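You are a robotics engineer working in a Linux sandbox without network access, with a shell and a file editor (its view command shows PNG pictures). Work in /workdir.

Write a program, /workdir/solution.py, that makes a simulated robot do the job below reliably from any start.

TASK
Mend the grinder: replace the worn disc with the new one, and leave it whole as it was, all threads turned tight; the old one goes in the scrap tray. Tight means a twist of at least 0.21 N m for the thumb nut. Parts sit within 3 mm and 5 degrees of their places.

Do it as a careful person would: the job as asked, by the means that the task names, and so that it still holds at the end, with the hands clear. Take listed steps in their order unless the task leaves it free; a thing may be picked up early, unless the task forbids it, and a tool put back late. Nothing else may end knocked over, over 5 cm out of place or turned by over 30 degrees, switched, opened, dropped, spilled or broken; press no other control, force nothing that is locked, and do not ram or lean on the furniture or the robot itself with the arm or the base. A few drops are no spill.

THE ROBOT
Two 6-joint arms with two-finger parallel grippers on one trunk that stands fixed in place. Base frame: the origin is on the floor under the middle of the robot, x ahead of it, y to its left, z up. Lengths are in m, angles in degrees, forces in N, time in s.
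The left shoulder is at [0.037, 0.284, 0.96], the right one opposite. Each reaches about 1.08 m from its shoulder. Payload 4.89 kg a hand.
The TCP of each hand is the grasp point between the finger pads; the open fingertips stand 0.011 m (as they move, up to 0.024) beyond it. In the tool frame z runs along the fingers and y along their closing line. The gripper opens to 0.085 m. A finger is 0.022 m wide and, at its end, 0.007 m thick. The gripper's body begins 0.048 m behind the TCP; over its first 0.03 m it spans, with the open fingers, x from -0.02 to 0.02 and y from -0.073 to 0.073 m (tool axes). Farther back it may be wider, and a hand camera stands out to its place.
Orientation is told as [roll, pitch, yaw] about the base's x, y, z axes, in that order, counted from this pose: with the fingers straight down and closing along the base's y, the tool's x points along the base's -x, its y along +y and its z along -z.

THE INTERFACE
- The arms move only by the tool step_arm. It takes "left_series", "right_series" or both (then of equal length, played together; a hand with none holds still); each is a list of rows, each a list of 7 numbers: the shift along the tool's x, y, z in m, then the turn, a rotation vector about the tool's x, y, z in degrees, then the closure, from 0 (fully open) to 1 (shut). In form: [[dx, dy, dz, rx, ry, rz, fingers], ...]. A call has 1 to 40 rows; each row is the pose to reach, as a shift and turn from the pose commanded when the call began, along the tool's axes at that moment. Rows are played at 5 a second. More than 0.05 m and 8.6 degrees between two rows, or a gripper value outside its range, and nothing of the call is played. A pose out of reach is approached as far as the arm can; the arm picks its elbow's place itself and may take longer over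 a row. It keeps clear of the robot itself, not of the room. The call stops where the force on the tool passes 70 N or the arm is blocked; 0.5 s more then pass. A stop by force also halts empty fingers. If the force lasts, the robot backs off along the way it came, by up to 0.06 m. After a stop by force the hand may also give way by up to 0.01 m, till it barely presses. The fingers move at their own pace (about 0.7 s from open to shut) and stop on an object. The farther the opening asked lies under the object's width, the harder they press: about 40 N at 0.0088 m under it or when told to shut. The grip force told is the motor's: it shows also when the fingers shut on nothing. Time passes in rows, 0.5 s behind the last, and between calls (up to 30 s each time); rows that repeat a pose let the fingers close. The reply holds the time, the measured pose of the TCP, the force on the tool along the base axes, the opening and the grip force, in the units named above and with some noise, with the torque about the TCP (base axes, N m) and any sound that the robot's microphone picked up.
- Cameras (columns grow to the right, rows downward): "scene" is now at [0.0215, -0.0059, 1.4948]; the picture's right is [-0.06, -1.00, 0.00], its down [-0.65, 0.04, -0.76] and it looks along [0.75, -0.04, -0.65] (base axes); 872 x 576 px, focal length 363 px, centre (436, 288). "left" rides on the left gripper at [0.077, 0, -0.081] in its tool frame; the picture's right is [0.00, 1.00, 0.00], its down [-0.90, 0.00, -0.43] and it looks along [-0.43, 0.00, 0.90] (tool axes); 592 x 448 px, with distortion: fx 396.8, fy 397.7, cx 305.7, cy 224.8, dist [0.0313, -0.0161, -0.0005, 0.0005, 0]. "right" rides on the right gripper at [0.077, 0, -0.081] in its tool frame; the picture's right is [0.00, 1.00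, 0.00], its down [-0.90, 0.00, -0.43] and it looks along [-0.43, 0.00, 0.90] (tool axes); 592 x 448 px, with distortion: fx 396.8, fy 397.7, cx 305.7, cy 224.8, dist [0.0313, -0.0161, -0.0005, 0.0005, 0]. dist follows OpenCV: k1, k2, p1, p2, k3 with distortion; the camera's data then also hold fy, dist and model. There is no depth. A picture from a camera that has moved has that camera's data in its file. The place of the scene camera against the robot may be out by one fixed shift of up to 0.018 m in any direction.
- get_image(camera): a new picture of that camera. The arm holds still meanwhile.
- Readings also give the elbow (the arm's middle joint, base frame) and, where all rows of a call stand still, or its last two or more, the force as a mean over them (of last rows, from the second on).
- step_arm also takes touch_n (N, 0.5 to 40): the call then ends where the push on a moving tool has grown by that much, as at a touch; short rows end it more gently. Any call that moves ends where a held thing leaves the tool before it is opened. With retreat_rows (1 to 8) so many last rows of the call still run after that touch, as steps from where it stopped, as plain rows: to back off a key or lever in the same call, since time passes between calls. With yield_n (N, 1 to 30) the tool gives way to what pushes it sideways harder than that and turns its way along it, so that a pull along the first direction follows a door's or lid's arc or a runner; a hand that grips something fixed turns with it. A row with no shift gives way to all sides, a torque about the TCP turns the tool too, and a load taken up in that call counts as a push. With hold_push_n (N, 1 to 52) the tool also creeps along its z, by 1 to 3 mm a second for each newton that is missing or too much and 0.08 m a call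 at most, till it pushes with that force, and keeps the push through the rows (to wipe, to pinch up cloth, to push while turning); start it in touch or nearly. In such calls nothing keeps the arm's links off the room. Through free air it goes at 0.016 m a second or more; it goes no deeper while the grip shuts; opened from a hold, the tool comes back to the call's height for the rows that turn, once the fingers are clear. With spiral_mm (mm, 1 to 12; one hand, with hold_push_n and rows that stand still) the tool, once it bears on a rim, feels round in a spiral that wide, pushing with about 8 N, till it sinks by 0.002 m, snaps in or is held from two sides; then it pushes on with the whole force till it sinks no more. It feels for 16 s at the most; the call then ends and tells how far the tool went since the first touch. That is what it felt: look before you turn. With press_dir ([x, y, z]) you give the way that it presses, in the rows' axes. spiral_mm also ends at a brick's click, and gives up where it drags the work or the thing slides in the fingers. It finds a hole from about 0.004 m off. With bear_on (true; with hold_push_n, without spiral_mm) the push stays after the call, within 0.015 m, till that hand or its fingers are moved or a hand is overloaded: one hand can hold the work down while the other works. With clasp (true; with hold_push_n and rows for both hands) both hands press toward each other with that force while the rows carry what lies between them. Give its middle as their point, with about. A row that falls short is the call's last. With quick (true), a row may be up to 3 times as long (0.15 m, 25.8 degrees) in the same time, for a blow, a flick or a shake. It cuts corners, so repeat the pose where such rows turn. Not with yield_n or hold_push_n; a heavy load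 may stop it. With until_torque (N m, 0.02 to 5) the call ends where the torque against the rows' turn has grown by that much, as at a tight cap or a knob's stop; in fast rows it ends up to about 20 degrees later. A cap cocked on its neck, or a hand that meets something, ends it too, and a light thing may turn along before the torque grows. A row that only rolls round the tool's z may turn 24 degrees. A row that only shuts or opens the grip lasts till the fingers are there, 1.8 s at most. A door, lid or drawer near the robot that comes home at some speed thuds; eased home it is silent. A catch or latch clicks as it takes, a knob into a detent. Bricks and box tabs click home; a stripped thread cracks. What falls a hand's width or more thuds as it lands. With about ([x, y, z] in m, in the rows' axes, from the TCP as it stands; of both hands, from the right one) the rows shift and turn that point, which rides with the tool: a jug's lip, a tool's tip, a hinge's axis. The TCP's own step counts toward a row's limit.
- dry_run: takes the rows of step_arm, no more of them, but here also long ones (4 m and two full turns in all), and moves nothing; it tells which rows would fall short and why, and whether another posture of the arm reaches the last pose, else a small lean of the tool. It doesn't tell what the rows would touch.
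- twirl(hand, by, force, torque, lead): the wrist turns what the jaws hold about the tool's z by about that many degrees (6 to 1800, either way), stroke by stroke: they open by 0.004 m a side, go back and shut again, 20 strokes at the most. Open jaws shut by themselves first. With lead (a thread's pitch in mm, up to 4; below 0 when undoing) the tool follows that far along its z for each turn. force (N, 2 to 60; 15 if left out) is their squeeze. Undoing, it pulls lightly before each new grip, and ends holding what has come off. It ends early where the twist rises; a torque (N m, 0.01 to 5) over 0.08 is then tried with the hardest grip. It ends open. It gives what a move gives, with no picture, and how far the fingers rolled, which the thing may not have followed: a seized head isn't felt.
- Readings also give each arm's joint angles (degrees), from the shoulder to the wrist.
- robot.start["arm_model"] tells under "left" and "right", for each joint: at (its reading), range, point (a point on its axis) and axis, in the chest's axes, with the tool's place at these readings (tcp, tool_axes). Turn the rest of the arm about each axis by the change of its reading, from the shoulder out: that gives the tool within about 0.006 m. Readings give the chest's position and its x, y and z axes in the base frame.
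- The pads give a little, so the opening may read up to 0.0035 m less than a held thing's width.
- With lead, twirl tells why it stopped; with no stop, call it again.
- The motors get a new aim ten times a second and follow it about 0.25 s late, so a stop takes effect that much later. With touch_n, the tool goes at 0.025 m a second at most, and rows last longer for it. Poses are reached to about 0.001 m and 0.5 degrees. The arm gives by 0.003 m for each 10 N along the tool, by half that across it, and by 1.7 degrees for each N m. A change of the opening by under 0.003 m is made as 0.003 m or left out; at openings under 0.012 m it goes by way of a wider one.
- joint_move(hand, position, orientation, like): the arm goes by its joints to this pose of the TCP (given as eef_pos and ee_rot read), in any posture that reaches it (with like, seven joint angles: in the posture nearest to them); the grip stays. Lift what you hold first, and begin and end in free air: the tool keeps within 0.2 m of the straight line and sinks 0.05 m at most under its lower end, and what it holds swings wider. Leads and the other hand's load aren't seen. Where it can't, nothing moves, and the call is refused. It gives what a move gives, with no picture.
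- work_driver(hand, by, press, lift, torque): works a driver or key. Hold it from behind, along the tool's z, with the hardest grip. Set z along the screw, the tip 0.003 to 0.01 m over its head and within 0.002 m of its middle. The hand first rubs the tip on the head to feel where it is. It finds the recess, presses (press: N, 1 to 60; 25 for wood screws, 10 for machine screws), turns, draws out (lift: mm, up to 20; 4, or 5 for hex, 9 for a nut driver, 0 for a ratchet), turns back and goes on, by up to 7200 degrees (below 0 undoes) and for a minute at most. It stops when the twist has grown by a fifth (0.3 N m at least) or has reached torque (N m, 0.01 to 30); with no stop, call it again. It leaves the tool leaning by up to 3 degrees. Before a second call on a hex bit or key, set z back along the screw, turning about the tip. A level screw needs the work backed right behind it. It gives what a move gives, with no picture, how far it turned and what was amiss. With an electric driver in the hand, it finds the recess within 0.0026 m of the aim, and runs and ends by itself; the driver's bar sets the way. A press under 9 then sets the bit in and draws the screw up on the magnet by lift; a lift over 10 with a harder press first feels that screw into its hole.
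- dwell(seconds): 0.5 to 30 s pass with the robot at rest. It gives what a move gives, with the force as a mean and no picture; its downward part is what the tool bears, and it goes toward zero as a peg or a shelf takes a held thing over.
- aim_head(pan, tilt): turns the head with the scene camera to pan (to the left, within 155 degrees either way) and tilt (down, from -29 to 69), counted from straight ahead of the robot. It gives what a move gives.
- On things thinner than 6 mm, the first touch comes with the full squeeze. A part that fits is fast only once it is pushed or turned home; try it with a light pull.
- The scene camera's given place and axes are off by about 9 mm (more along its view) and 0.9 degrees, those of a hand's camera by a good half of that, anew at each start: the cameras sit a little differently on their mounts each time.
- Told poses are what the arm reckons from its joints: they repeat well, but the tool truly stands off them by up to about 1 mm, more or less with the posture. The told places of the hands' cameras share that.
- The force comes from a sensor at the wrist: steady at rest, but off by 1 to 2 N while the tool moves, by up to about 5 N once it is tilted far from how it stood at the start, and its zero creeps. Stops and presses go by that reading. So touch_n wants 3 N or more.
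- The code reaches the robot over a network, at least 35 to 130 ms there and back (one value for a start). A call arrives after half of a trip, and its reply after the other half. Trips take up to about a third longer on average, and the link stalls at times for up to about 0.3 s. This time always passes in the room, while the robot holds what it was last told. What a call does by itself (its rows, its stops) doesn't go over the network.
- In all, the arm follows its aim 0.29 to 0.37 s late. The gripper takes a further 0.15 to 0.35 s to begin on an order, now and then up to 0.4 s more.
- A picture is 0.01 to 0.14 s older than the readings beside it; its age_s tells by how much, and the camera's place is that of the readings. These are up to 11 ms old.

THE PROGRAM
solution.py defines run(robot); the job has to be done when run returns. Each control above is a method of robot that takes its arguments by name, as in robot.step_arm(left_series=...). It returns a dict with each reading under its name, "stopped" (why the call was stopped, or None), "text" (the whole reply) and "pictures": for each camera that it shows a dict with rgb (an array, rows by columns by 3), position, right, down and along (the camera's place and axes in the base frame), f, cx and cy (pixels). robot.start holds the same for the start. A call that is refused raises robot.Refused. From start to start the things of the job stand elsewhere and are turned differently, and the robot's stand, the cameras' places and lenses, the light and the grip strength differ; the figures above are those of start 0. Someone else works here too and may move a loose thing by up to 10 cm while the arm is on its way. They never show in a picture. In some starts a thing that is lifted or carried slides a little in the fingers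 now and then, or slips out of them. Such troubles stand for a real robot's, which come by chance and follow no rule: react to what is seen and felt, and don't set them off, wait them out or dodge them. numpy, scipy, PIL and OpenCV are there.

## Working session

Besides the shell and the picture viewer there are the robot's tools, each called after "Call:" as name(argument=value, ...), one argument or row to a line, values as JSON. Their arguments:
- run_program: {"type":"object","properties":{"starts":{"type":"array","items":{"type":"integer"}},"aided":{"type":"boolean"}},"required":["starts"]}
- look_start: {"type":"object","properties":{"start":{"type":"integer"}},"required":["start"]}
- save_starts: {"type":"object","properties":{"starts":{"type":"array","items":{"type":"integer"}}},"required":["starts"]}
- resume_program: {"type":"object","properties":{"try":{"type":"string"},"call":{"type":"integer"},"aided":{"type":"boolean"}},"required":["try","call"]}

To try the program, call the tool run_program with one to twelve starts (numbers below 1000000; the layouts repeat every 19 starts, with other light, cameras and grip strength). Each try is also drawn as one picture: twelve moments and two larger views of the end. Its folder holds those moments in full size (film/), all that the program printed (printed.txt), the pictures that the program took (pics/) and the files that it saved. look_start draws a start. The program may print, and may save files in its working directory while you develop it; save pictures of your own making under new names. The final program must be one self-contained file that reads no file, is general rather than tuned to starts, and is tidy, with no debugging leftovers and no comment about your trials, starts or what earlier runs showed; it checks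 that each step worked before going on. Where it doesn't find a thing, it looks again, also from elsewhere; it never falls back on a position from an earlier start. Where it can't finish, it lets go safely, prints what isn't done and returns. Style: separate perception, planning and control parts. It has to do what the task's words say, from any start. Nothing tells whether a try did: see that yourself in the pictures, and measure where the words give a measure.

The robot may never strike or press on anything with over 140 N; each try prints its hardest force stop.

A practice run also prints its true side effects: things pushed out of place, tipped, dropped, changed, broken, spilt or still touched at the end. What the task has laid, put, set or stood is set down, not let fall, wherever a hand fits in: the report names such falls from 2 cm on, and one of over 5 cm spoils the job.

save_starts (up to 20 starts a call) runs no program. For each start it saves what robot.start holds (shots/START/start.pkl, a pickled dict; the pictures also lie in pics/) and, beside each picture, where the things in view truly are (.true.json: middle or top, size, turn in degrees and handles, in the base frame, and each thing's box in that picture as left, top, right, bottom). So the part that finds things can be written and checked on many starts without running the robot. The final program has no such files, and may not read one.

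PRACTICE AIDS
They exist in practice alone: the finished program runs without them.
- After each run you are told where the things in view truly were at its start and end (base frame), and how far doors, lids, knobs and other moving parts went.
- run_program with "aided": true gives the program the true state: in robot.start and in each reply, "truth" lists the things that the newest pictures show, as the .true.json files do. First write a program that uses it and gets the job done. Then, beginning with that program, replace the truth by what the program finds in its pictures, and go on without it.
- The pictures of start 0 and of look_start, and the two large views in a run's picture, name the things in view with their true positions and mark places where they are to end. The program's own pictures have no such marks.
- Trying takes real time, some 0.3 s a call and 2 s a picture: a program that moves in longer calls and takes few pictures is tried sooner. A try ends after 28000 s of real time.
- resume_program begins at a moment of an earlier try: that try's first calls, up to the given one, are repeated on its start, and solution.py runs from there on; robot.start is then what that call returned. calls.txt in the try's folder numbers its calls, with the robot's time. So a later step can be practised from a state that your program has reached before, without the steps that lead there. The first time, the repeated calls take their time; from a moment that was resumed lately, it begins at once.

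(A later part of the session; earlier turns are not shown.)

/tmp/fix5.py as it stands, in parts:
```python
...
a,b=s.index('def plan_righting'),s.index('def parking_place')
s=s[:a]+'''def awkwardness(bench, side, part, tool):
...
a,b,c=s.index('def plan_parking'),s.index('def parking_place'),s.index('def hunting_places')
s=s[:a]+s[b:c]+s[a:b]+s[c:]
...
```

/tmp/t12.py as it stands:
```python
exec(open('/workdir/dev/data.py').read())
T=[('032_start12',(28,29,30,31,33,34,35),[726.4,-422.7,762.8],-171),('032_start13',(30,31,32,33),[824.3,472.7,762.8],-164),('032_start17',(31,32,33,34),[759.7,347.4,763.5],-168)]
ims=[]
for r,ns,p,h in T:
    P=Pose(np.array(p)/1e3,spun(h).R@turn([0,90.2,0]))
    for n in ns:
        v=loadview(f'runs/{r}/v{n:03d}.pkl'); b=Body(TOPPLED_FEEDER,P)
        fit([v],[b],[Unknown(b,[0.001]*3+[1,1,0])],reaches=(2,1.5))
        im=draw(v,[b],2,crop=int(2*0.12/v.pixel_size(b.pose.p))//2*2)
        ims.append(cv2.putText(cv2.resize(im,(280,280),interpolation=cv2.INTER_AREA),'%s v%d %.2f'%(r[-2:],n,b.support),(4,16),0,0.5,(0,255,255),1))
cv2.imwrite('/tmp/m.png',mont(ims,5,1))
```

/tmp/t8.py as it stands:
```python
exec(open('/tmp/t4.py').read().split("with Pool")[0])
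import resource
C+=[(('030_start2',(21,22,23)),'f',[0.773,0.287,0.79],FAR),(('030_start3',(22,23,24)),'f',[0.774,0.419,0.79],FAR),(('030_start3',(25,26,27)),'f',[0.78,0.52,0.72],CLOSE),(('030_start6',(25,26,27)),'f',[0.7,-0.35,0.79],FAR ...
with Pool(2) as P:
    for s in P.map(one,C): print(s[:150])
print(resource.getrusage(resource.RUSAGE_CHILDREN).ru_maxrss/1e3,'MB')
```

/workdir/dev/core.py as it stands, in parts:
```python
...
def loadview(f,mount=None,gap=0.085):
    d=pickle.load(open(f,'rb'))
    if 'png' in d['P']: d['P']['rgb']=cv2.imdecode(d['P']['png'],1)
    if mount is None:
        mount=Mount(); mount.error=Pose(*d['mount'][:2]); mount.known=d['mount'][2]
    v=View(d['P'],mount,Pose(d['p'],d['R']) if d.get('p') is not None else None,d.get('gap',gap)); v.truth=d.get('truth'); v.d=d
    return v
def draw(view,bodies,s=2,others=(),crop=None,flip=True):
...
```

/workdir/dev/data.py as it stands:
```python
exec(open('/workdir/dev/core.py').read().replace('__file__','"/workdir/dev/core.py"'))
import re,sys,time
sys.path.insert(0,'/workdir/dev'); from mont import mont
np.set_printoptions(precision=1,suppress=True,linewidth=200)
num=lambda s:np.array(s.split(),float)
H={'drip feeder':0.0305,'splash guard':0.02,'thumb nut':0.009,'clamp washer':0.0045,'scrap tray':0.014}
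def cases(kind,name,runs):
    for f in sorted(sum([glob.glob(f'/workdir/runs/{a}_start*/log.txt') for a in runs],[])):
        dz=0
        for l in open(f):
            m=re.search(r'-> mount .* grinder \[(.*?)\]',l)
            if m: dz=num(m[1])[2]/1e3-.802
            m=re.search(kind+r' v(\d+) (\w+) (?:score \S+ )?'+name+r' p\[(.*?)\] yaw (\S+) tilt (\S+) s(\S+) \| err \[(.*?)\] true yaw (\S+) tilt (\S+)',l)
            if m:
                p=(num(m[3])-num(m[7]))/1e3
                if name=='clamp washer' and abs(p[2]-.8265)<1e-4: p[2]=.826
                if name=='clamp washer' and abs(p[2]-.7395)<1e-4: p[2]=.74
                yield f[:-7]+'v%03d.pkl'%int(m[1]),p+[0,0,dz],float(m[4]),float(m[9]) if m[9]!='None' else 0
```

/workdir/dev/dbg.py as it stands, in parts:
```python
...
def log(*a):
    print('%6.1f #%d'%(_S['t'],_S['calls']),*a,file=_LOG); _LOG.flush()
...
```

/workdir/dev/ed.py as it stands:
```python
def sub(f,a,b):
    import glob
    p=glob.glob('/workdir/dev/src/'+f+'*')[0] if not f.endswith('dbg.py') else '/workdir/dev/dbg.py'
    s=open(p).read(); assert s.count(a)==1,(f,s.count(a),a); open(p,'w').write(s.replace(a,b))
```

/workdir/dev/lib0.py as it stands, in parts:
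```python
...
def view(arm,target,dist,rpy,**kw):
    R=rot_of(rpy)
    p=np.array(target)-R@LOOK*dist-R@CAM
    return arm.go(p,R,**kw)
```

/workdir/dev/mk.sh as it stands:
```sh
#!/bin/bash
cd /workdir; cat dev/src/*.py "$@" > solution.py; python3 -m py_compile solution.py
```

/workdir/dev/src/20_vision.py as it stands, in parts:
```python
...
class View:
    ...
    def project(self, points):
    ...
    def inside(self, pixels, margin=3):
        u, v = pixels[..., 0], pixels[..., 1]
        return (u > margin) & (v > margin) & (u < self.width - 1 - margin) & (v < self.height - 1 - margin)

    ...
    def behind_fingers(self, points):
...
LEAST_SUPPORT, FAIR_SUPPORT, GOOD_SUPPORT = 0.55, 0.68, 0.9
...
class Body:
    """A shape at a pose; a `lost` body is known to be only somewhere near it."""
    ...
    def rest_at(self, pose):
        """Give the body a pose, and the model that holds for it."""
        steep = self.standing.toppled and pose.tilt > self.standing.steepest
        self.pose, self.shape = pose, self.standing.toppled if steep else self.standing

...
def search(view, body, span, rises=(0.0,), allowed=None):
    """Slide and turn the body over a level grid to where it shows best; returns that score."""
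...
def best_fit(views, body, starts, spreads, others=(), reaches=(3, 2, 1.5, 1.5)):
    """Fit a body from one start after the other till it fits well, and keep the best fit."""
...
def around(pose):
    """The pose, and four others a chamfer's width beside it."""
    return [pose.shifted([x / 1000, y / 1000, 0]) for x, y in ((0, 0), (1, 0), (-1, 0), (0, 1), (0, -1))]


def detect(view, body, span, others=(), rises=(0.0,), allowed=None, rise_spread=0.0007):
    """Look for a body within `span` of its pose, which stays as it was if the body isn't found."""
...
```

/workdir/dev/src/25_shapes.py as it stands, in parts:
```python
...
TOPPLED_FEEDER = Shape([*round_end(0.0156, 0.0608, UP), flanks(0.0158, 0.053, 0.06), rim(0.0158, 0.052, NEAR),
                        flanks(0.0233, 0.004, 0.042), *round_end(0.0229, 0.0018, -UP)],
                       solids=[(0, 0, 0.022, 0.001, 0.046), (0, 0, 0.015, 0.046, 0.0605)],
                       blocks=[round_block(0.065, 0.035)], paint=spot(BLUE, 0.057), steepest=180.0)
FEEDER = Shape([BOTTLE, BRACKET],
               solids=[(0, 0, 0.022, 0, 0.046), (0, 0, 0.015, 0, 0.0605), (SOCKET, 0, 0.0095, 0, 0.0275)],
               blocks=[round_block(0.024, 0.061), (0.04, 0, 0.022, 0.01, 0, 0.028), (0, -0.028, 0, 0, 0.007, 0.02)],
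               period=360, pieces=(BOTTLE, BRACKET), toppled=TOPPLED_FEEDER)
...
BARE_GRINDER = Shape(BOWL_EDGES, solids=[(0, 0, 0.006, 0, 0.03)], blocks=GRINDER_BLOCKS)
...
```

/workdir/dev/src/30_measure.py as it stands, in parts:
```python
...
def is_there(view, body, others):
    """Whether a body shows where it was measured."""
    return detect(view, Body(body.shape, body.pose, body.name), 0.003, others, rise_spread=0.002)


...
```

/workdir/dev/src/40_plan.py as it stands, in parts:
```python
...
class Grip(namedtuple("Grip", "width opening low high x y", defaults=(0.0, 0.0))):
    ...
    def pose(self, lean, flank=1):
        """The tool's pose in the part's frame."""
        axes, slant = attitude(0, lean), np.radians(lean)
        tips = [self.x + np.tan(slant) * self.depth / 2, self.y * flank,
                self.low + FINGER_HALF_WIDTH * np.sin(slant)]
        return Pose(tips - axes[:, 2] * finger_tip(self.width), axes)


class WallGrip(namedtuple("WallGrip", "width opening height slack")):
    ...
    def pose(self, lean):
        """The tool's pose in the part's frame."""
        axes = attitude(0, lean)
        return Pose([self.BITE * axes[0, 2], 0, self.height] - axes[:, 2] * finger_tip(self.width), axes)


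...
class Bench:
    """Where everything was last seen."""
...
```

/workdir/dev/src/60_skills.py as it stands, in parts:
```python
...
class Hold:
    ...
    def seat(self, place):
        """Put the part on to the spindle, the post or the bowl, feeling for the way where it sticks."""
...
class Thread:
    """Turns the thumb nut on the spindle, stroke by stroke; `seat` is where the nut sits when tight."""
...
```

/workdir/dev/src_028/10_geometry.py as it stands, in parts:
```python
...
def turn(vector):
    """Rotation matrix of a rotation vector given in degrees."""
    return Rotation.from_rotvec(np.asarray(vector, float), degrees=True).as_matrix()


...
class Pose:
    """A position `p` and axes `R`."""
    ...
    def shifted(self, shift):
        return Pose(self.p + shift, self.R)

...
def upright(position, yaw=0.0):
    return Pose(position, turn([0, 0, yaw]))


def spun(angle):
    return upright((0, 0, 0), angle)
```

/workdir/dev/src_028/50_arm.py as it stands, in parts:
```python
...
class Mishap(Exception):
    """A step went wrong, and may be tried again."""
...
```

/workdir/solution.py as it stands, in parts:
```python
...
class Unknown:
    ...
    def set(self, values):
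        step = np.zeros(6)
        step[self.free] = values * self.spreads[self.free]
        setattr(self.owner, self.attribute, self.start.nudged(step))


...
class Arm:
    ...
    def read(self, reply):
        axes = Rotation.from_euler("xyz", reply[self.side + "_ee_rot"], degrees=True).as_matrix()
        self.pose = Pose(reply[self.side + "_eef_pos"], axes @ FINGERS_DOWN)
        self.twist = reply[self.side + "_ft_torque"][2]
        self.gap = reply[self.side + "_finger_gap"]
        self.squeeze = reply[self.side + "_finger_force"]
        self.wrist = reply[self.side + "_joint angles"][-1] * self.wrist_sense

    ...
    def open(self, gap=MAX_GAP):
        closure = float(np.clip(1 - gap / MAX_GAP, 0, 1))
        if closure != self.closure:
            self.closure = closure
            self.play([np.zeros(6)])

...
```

View /tmp/m.png

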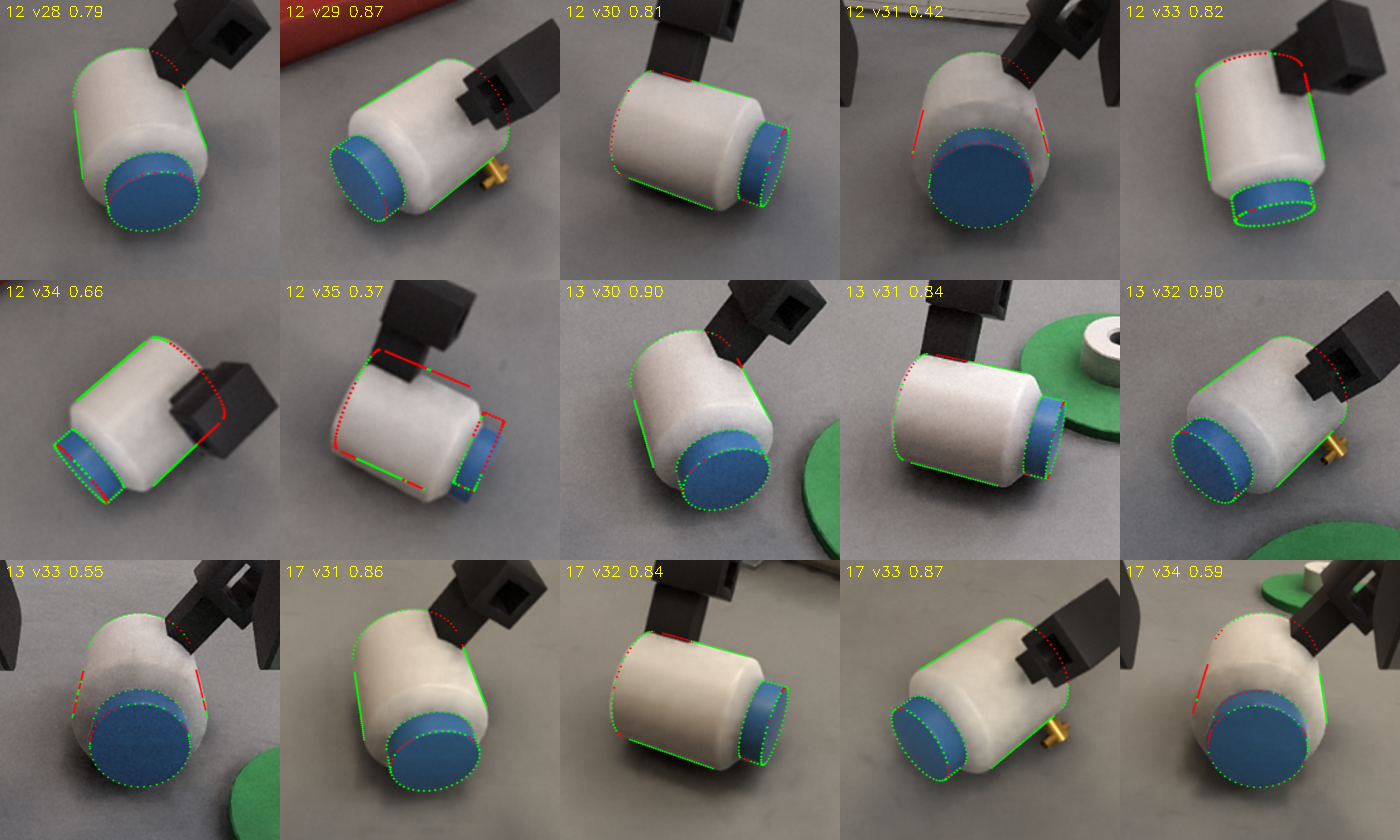

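```bash
cd /workdir && cat > /tmp/fix10.py <<'EOF'
import sys; sys.path.insert(0,'dev')
from ed import sub
sub('20', '''        facing = shape.facing @ self.pose.R.T
        shows = view.inside(pixels) & ~view.behind_fingers(points)
''', '''        facing, tangents = shape.facing @ self.pose.R.T, shape.tangents @ self.pose.R.T
        end_on = (shape.girth != 0) & (np.abs((tangents * sight).sum(axis=1)) > 0.78)
        shows = view.inside(pixels) & ~view.behind_fingers(points) & ~end_on
''')
sub('20', "along = view.project(points + shape.tangents @ self.pose.R.T * 1e-4) - pixels", "along = view.project(points + tangents * 1e-4) - pixels")
sub('40', '''    """Places on the table to look at for a lost thing, the nearest to where it was first."""
    hops = sorted(product((0, -0.15, 0.15), (0, -0.2, 0.2, -0.4, 0.4, -0.6, 0.6)), key=norm)
''', '''    """Places on the table to look at for a lost thing: outward from where it was, and at last back there,
    in case it was still rolling."""
    hops = [*sorted(product((0, -0.15, 0.15), (0, -0.2, 0.2, -0.4, 0.4, -0.6, 0.6)), key=norm), (0, 0)]
''')
EOF
python3 /tmp/fix10.py && cat >> /tmp/t12.py <<'EOF'
for r,ns,p,h in T:
    P=Pose(np.array(p)/1e3,spun(h).R@turn([0,90.2,0])); out=[]
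    for n in ns:
        v=loadview(f'runs/{r}/v{n:03d}.pkl'); b=Body(TOPPLED_FEEDER,P); detect(v,b,0.003,rise_spread=0.002); out.append('v%d %.2f'%(n,b.support))
    print(r,out)
EOF
python3 /tmp/t12.py; python3 /tmp/t8.py | cut -c1-125
```

```text
032_start12 ['v28 0.82', 'v29 0.84', 'v30 0.80', 'v31 0.63', 'v33 0.81', 'v34 0.66', 'v35 0.51']
032_start13 ['v30 0.90', 'v31 0.85', 'v32 0.91', 'v33 0.73']
032_start17 ['v31 0.83', 'v32 0.85', 'v33 0.88', 'v34 0.60']
('029_start217', (222, 240, 259)) nut True s0.92 (standing 0.48) mid [850.6 258.2 754.8] axis [-0.07, -0.99, -0.08] 4.3s[(0.0
('029_start217', (232, 235, 238)) nut True s0.93 (standing 0.39) mid [850.1 258.3 756.9] axis [0.07, 0.99, 0.07] 3.7s[(1.0, 0
('029_start217', (250, 253, 257)) nut True s0.83 (standing 0.37) mid [850.  258.3 757.2] axis [0.08, 0.99, 0.08] 3.9s[(1.0, 0
('027_start13', (64, 65, 66)) nut True s0.72 (standing 0.72) mid [686.4 280.6 749.4] axis [0.01, -0.02, -1.0] 2.1s[(0.0, 0.9,
('027_start5', (153, 154, 155)) f True s0.83 (standing 0.00) mid [ 868.3 -459.3  764.3] axis [0.21, 0.98, -0.03] 5.9s
('027_start10', (21, 22, 23)) f True s0.84 (standing 0.00) mid [ 915.5 -132.8  762.7] axis [0.42, 0.91, -0.02] 21.3s
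('026_start9', (21, 22, 28)) f True s0.74 (standing 0.43) mid [ 806.8 -231.3  766.5] axis [0.32, 0.94, 0.08] 5.2s
('026_start11', (21, 22, 26)) f True s0.83 (standing 0.51) mid [ 791.3 -192.4  763.6] axis [-0.3, 0.95, 0.07] 7.3s
('027_start5', (153, 154, 155)) nut False s0.32 (standing 0.00) mid [ 830. -450.  799.] axis [0.0, 0.0, 1.0] 2.8s
('027_start10', (21, 22, 23)) nut False s0.47 (standing 0.00) mid [ 850. -150.  799.] axis [0.0, 0.0, 1.0] 8.7s
('029_start217', (222, 240, 259)) f False s0.00 (standing 0.00) mid [820. 150. 820.] axis [0.0, 0.0, 1.0] 2.6s
('030_start2', (21, 22, 23)) f True s0.76 (standing 0.32) mid [710.9 301.8 762.4] axis [-0.95, -0.33, 0.0] 9.0s
('030_start3', (22, 23, 24)) f True s0.85 (standing 0.00) mid [776.9 517.3 761.5] axis [-0.46, 0.89, -0.01] 5.4s
('030_start3', (25, 26, 27)) f False s0.43 (standing 0.39) mid [780. 520. 750.] axis [0.0, 0.0, 1.0] 3.2s
('030_start6', (25, 26, 27)) f True s0.93 (standing 0.00) mid [ 640.6 -316.2  762.6] axis [-1.0, -0.04, -0.01] 6.3s
('030_start6', (76, 77, 78)) nut True s0.89 (standing 0.38) mid [ 759.9 -394.2  753.7] axis [-0.16, -0.98, 0.06] 3.9s[(1.0, 0
324.28 MB
```

```bash
cd /workdir && cat > dev/nothread.py <<'EOF'


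# ===== development only: pretend once that the thread didn't take =====
_ts=Thread.start
def _start_inj(s):
    _ts(s)
    if not _S.get('nt'):
        _S['nt']=True; raise Mishap("forced: the thread didn't take")
Thread.start=_start_inj
EOF
dev/mk.sh dev/dbg.py dev/topple.py dev/nothread.py
```

```text
(no output)
```

Call:
run_program(
  starts=[12,17,18],
  aided=true,
)

```text
start 12: the program ran to its end; ended at 1093 s after 516 calls; force stops 0; side effects: none; picture: runs/033_start12/film.png
truly, at the start (base frame, m): new disc middle [0.761, 0.145, 0.752], turned 39.0 degrees; clamp washer middle [0.8, -0.05, 0.831], turned -90.0 degrees; splash guard middle [0.8, -0.05, 0.822], turned -90.0 degrees; drip feeder middle [0.865, -0.055, 0.89], turned -90.0 degrees; thumb nut middle [0.8, -0.05, 0.844], turned -90.0 degrees; worn disc middle [0.8, -0.05, 0.814], turned -90.0 degrees; lap scrap top [0.744, -0.246, 0.744], turned -89.0 degrees; scrap tray middle [0.744, -0.246, 0.754], turned -89.0 degrees
truly, at the end (base frame, m): new disc middle [0.8, -0.05, 0.814], turned 39.0 degrees; clamp washer middle [0.8, -0.05, 0.831], turned -90.0 degrees; splash guard middle [0.8, -0.051, 0.822], turned -91.0 degrees; drip feeder middle [0.865, -0.055, 0.89], turned -90.0 degrees; thumb nut middle [0.8, -0.05, 0.844], turned -86.0 degrees; worn disc middle [0.745, -0.246, 0.756], turned -90.0 degrees; lap scrap top [0.744, -0.246, 0.744], turned -89.0 degrees
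Trying again: the drip feeder isn't in the fingers.
Trying again: the thumb nut isn't in the fingers.
Trying again: forced: the thread didn't take.
It can't be put back: the thumb nut is caught.
The thumb nut took a twist of 0.36 N m.
The grinder is whole again with the new disc, and the worn one is in the scrap tray.

start 17: the program ran to its end; ended at 1090 s after 500 calls; force stops 0; side effects: none; picture: runs/033_start17/film.png
truly, at the start (base frame, m): new disc middle [0.948, 0.338, 0.752], turned 155.0 degrees; clamp washer middle [0.8, 0.1, 0.831], turned -90.0 degrees; splash guard middle [0.8, 0.1, 0.822], turned -90.0 degrees; drip feeder middle [0.865, 0.095, 0.89], turned -90.0 degrees; thumb nut middle [0.8, 0.1, 0.844], turned -90.0 degrees; worn disc middle [0.8, 0.1, 0.814], turned -90.0 degrees; lap scrap top [0.747, -0.131, 0.744], turned -101.0 degrees; scrap tray middle [0.747, -0.131, 0.754], turned -101.0 degrees
truly, at the end (base frame, m): new disc middle [0.8, 0.1, 0.814], turned 157.0 degrees; clamp washer middle [0.8, 0.1, 0.831], turned -90.0 degrees; splash guard middle [0.8, 0.101, 0.822], turned -90.0 degrees; drip feeder middle [0.865, 0.095, 0.89], turned -90.0 degrees; thumb nut middle [0.8, 0.1, 0.844], turned 34.0 degrees; worn disc middle [0.748, -0.131, 0.756], turned -105.0 degrees; lap scrap top [0.747, -0.131, 0.744], turned -101.0 degrees
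Trying again: the drip feeder isn't in the fingers.
Trying again: the thumb nut isn't in the fingers.
Trying again: forced: the thread didn't take.
It can't be put back: the thumb nut is caught.
The thumb nut took a twist of 0.37 N m.
The grinder is whole again with the new disc, and the worn one is in the scrap tray.

start 18: the program ran to its end; ended at 1217 s after 559 calls; force stops 0; side effects: none; picture: runs/033_start18/film.png
truly, at the start (base frame, m): new disc middle [0.75, 0.291, 0.752], turned -101.0 degrees; clamp washer middle [0.8, 0.0, 0.831], turned -90.0 degrees; splash guard middle [0.8, 0.0, 0.822], turned -90.0 degrees; drip feeder middle [0.865, -0.005, 0.89], turned -90.0 degrees; thumb nut middle [0.8, 0.0, 0.844], turned -90.0 degrees; worn disc middle [0.8, 0.0, 0.814], turned -90.0 degrees; lap scrap top [0.818, -0.249, 0.744], turned -87.0 degrees; scrap tray middle [0.818, -0.249, 0.754], turned -87.0 degrees
truly, at the end (base frame, m): new disc middle [0.8, 0.0, 0.814], turned -113.0 degrees; clamp washer middle [0.8, 0.0, 0.831], turned -90.0 degrees; splash guard middle [0.799, 0.001, 0.822], turned -91.0 degrees; drip feeder middle [0.865, -0.005, 0.89], turned -90.0 degrees; thumb nut middle [0.8, 0.0, 0.844], turned -37.0 degrees; worn disc middle [0.822, -0.248, 0.756], turned -90.0 degrees; lap scrap top [0.818, -0.249, 0.744], turned -87.0 degrees
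Trying again: the drip feeder has been moved.
Trying again: the drip feeder isn't in the fingers.
Trying again: the thumb nut isn't in the fingers.
Trying again: forced: the thread didn't take.
It can't be put back: the thumb nut is caught.
The thumb nut took a twist of 0.40 N m.
The grinder is whole again with the new disc, and the worn one is in the scrap tray.
```

```bash
cd /workdir && grep -B6 -A9 -m1 'MISHAP.*moved' runs/033_start18/log.txt | grep -v TRUTH | cut -c1-200; grep -l "feeder has been moved" runs/02[2-9]*/printed.txt
```

```text
  63.8 #34   -> mount [-3.2  2.1  1.4] [0.08, -0.22, -0.52] grinder [799.8  -0.5 801.8] yaw 0.01 supp 0.94 0.85 0.96
  64.9 #36 park drip feeder
  64.9 #36 choose drip feeder 
  74.1 #38   detect v17 True score 0.77 drip feeder p[846.3   0.3 858.4] yaw 0.5 tilt 1.5 s0.89 | err [ 0.1  0.4 -0.6] true yaw -90.0 tilt 2 0.2s
  74.1 #38   -> right lean 15 yaw 0 goal [ 809.9 -470.5  739.8] yaw 0
  81.5 #42   detect v18 False score 0.64 drip feeder p[846.3   0.3 858.4] yaw 0.5 tilt 1.5 s0.52 | err [ 0.1  0.4 -0.6] true yaw -90.0 tilt 2 0.4s
  81.5 #42   MISHAP in park the drip feeder has been moved
  81.5 #44 free_hand
  93.2 #48 hunt drip feeder
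 101.7 #50   detect v20 False score 0.29 drip feeder p[846.3   0.3 739.8] yaw 0.5 tilt 0.0 s0.34 | err [   0.8    0.4 -119.7] true yaw -90.0 tilt 2 0.3s
 105.0 #52   detect v21 False score 0.28 drip feeder p[846.3   0.3 739.8] yaw 0.5 tilt 0.0 s0.21 | err [   0.8    0.4 -119.7] true yaw -90.0 tilt 2 0.3s
 110.0 #54   detect v22 False score 0.24 drip feeder p[846.3   0.3 739.8] yaw 0.5 tilt 0.0 s0.00 | err [   0.8    0.4 -119.7] true yaw -90.0 tilt 2 0.3s
 110.0 #54   askew v20 True drip feeder p[846.   -0.4 858.6] yaw 0.1 tilt 2.0 s0.90 | err [-0.6 -0.4 -0.2] true yaw -90.0 tilt 2 3 4.2s
 132.8 #58   detect v23 True score 0.76 drip feeder p[846.2   0.4 858.7] yaw 0.5 tilt 1.5 s0.90 | err [-0.1  0.5 -0.3] true yaw -90.0 tilt 2 0.2s
runs/022_start19/printed.txt
runs/022_start9/printed.txt
runs/024_start4/printed.txt
runs/026_start5/printed.txt
runs/027_start12/printed.txt
```

```bash
cd /workdir && dev/mk.sh && wc -l solution.py && awk 'length>120{print FILENAME": "FNR": "length}' solution.py; python3 -m pyflakes solution.py 2>&1 | head; python3 - <<'EOF'
import ast,re,collections
src=open('solution.py').read(); tree=ast.parse(src)
names=set()
for n in ast.walk(tree):
    if isinstance(n,(ast.FunctionDef,ast.ClassDef)): names.add(n.name)
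    if isinstance(n,ast.Name) and isinstance(n.ctx,ast.Store) and n.id.isupper(): names.add(n.id)
    if isinstance(n,ast.Attribute) and isinstance(n.ctx,ast.Store): names.add(n.attr)
    if isinstance(n,(ast.Import,ast.ImportFrom)): names|={a.asname or a.name for a in n.names}
words=collections.Counter(re.findall(r'\w+',src))
print('used once only:',[n for n in sorted(names) if words[n]<2 and not n.startswith('__')])
for f in ast.walk(tree):
    if isinstance(f,ast.FunctionDef):
        used={n.id for n in ast.walk(f) if isinstance(n,ast.Name) and isinstance(n.ctx,ast.Load)}
        for a in f.args.args:
            if a.arg not in used and a.arg!='self': print('unused arg',f.name,a.arg)
EOF
grep -n -i 'truth\|open(\|pickle\|debug\|trial run\|start [0-9]\|todo\|/tmp\|runs/' solution.py
```

```text
1827 solution.py
python3.13: No module named pyflakes
used once only: ['run']
1183:    def open(self, gap=MAX_GAP):
1282:            arm.open()
1344:        arm.open(0.07)
1394:        arm.open()
1494:        self.arm.open(self.grip.opening)
1548:        arm.open(nut.grip.opening)
1679:        arm.open(plan.grip.opening)
```

```bash
cd /workdir && python3 - <<'EOF'
import glob,re,collections,numpy as np
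S=collections.defaultdict(list)
for f in sorted(glob.glob('runs/02[67]_start*/log.txt')+glob.glob('runs/03*_start*/log.txt')):
    L=open(f).read().split('\n')
    for i,l in enumerate(L):
        if re.search(r'-> (left|right) lean',l):
            m=re.search(r'detect v(\d+) (\w+) score \S+ (\w+ \w+) p\[(.*?)\] yaw \S+ tilt (\S+) s(\S+)',L[i+1])
            if m and float(m[5])<10: S[m[3],float(m[4].split()[2])>790].append((float(m[6]),f[5:-8],m[1]))
for k,v in sorted(S.items()):
    v.sort(); print(k,len(v),'median %.2f'%np.median([a[0] for a in v]),[(a[0],a[1],a[2]) for a in v[:4]])
EOF
cat > /tmp/t13.py <<'EOF'
exec(open('/workdir/dev/data.py').read())
v=loadview('runs/033_start18/v018.pkl'); P=Pose([0.8463,0.0003,0.8584],turn([0,-1.5,0.5]))
b=Body(FEEDER,P); search(v,b,0.003); print(b.pose.p*1e3,b.pose.yaw); a=draw(v,[b],1)
c=Body(FEEDER,P); best_fit([v],c,[P],[0.005,0.005,0.002,0.5,1,5]); print(c.support,c.pose.p*1e3,c.pose.yaw)
cv2.imwrite('/tmp/m.png',np.hstack([a,draw(v,[c],1)]))
EOF
python3 /tmp/t13.py
```

```text
('clamp washer', False) 39 median 0.82 [(0.78, '026_start16', '144'), (0.78, '030_start5', '101'), (0.78, '031_start3', '90'), (0.78, '031_start4', '99')]
('clamp washer', True) 36 median 0.80 [(0.67, '031_start7', '67'), (0.72, '026_start7', '88'), (0.72, '031_start3', '71'), (0.74, '027_start15', '72')]
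('drip feeder', False) 42 median 0.93 [(0.0, '027_start12', '131'), (0.85, '031_start3', '126'), (0.86, '032_start10', '136'), (0.86, '033_start12', '129')]
('drip feeder', True) 49 median 0.92 [(0.5, '026_start5', '18'), (0.52, '033_start18', '18'), (0.59, '031_start8', '18'), (0.6, '031_start4', '18')]
('new disc', False) 35 median 0.97 [(0.94, '027_start12', '72'), (0.95, '026_start16', '125'), (0.95, '027_start15', '95'), (0.95, '027_start5', '99')]
('splash guard', False) 36 median 0.86 [(0.75, '026_start15', '223'), (0.75, '026_start8', '167'), (0.76, '026_start15', '234'), (0.76, '030_start1', '110')]
('splash guard', True) 39 median 0.92 [(0.85, '026_start8', '34'), (0.86, '030_start1', '35'), (0.88, '026_start5', '27'), (0.89, '032_start17', '50')]
('thumb nut', False) 47 median 0.95 [(0.71, '027_start12', '95'), (0.73, '027_start13', '183'), (0.8, '027_start13', '162'), (0.81, '027_start13', '105')]
('thumb nut', True) 40 median 0.90 [(0.71, '033_start18', '125'), (0.72, '026_start8', '55'), (0.76, '027_start12', '44'), (0.78, '031_start7', '54')]
('worn disc', False) 13 median 0.97 [(0.64, '027_start5', '86'), (0.95, '026_start12', '137'), (0.96, '026_start12', '113'), (0.96, '026_start12', '129')]
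('worn disc', True) 35 median 0.90 [(0.83, '027_start15', '89'), (0.84, '031_start7', '73'), (0.84, '032_start14', '76'), (0.86, '026_start15', '76')]
[848.4  -1.8 858.4] 1.984159087112486
0.8979591836734694 [846.   -0.5 859.4] 0.39279659477759227
```

View /tmp/m.png

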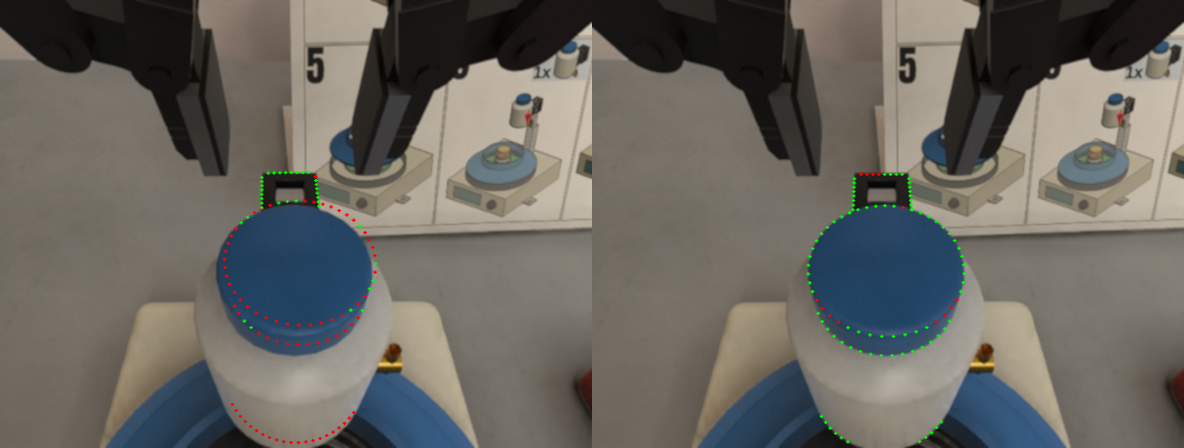

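```bash
cd /workdir && cat > /tmp/fix11.py <<'EOF'
import sys; sys.path.insert(0,'dev')
from ed import sub
sub('30', '''    return detect(view, Body(body.shape, body.pose, body.name), 0.003, others, rise_spread=0.002)
''', '''    seen = Body(body.shape, body.pose, body.name)
    best_fit([view], seen, around(body.pose), [0.002] * 3 + [1, 1, bool(body.shape.period)], others, (5, 3, 2, 1.5))
    return seen.support >= LEAST_SUPPORT
''')
EOF
python3 /tmp/fix11.py && cat > /tmp/t14.py <<'EOF'
exec(open('/workdir/dev/data.py').read())
import collections
from multiprocessing import Pool
cv2.setNumThreads(1)
PAT=r'(?:detect|askew) v(\d+) (\w+) (?:score \S+ )?(\w+ \w+) p\[(.*?)\] yaw (\S+) tilt (\S+) s(\S+)(?: axis (\S+))?'
A=[]
for f in sorted(glob.glob('runs/02[67]_start*/log.txt')+glob.glob('runs/03*_start*/log.txt')):
    L=open(f).read().split('\n')
    for i,l in enumerate(L):
        if re.search(r'-> (left|right) lean',l):
            m=re.search(PAT,L[i+1]); q=next(filter(None,(re.search(PAT,x) for x in L[i-1::-1])))
            if m and q[3]==m[3] and (float(q[6])<4 or q[8]): A.append((f[:-7]+'v%03d.pkl'%int(m[1]),m[3],num(q[4])/1e3,float(q[5]),float(q[6]),q[8],float(m[7])))
def one(a):
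    f,name,p,yaw,tilt,axis,old=a; B=Bench(); part={x.name:x for x in (B.worn,B.new,B.washer,B.nut,B.guard,B.feeder)}[name]
    part.rest_at(Pose(p,spun(float(axis)).R@turn([0,tilt,0])) if axis else Pose(p,spun(yaw).R@turn([0,-tilt*(name=='drip feeder'),0])))
    v=loadview(f); others=[Body(BARE_GRINDER,upright(p-part.seat.p))] if p[2]>0.79 and not axis else []
    out=[]
    for d in ([0,0,0],[0.012,0,0],[0,-0.012,0],[0.03,0.03,0]):
        s=Body(part.shape,part.pose.shifted(d)); best_fit([v],s,around(s.pose),[0.002]*3+[1,1,bool(s.shape.period)],others,(5,3,2,1.5)); out.append(s.support)
    return (name,'toppled' if axis else 'seat' if p[2]>0.79 else 'table'),round(float(out[0]),2),old,f[5:-4],round(float(max(out[1:])),2)
with Pool(2) as P: R=P.map(one,A)
S=collections.defaultdict(list)
for r in R: S[r[0]].append(r[1:])
for k,v in sorted(S.items()):
    v.sort(); print(k,len(v),'med %.2f'%np.median([a[0] for a in v]),'displaced max',sorted(a[3] for a in v)[-2:],[a[:3] for a in v[:2]])
EOF
time python3 /tmp/t14.py
```

```text
('clamp washer', 'seat') 36 med 0.79 displaced max [0.33, 0.36] [(0.69, 0.67, '031_start7/v067'), (0.72, 0.72, '026_start7/v088')]
('clamp washer', 'table') 39 med 0.83 displaced max [0.26, 0.26] [(0.76, 0.78, '026_start16/v144'), (0.76, 0.78, '031_start3/v090')]
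('drip feeder', 'seat') 49 med 0.92 displaced max [0.28, 0.28] [(0.88, 0.88, '032_start16/v018'), (0.89, 0.89, '027_start16/v018')]
('drip feeder', 'table') 42 med 0.93 displaced max [0.24, 0.25] [(0.0, 0.0, '027_start12/v131'), (0.86, 0.85, '031_start3/v126')]
('drip feeder', 'toppled') 25 med 0.86 displaced max [0.54, 0.57] [(0.61, 0.42, '032_start12/v031'), (0.61, 0.56, '032_start17/v045')]
('new disc', 'table') 35 med 0.97 displaced max [0.19, 0.2] [(0.93, 0.94, '027_start12/v072'), (0.95, 0.95, '026_start16/v125')]
('splash guard', 'seat') 39 med 0.93 displaced max [0.25, 0.26] [(0.88, 0.85, '026_start8/v034'), (0.88, 0.89, '032_start17/v050')]
('splash guard', 'table') 35 med 0.94 displaced max [0.22, 0.22] [(0.88, 0.75, '026_start8/v167'), (0.9, 0.76, '030_start1/v110')]
('thumb nut', 'seat') 40 med 0.90 displaced max [0.44, 0.45] [(0.69, 0.72, '026_start8/v055'), (0.71, 0.71, '033_start18/v125')]
('thumb nut', 'table') 47 med 0.97 displaced max [0.34, 0.35] [(0.75, 0.71, '027_start12/v095'), (0.75, 0.88, '027_start13/v134')]
('thumb nut', 'toppled') 5 med 0.88 displaced max [0.32, 0.41] [(0.82, 0.81, '033_start18/v088'), (0.87, 0.83, '031_start8/v078')]
('worn disc', 'seat') 35 med 0.89 displaced max [0.37, 0.38] [(0.83, 0.83, '027_start15/v089'), (0.84, 0.84, '032_start14/v076')]
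('worn disc', 'table') 12 med 0.97 displaced max [0.15, 0.16] [(0.95, 0.97, '026_start12/v105'), (0.96, 0.95, '026_start12/v137')]
real	0m34.471s
user	1m3.395s
sys	0m1.596s
```

```bash
cd /workdir && python3 - <<'EOF'
import sys; sys.path.insert(0,'dev')
from ed import sub
sub('30', "    seen = Body(body.shape, body.pose, body.name)\n", "    seen = Body(body.shape, body.pose)\n")
EOF
dev/mk.sh && awk 'length>120' solution.py | wc -l && grep -c 'development\|pickle' solution.py; cp solution.py dev/cand_034.py; rm -rf dev/src_034; cp -r dev/src dev/src_034; md5sum solution.py
```

```text
0
0
35db565cca9044d2ffa8de43619d1f1d  solution.py
```

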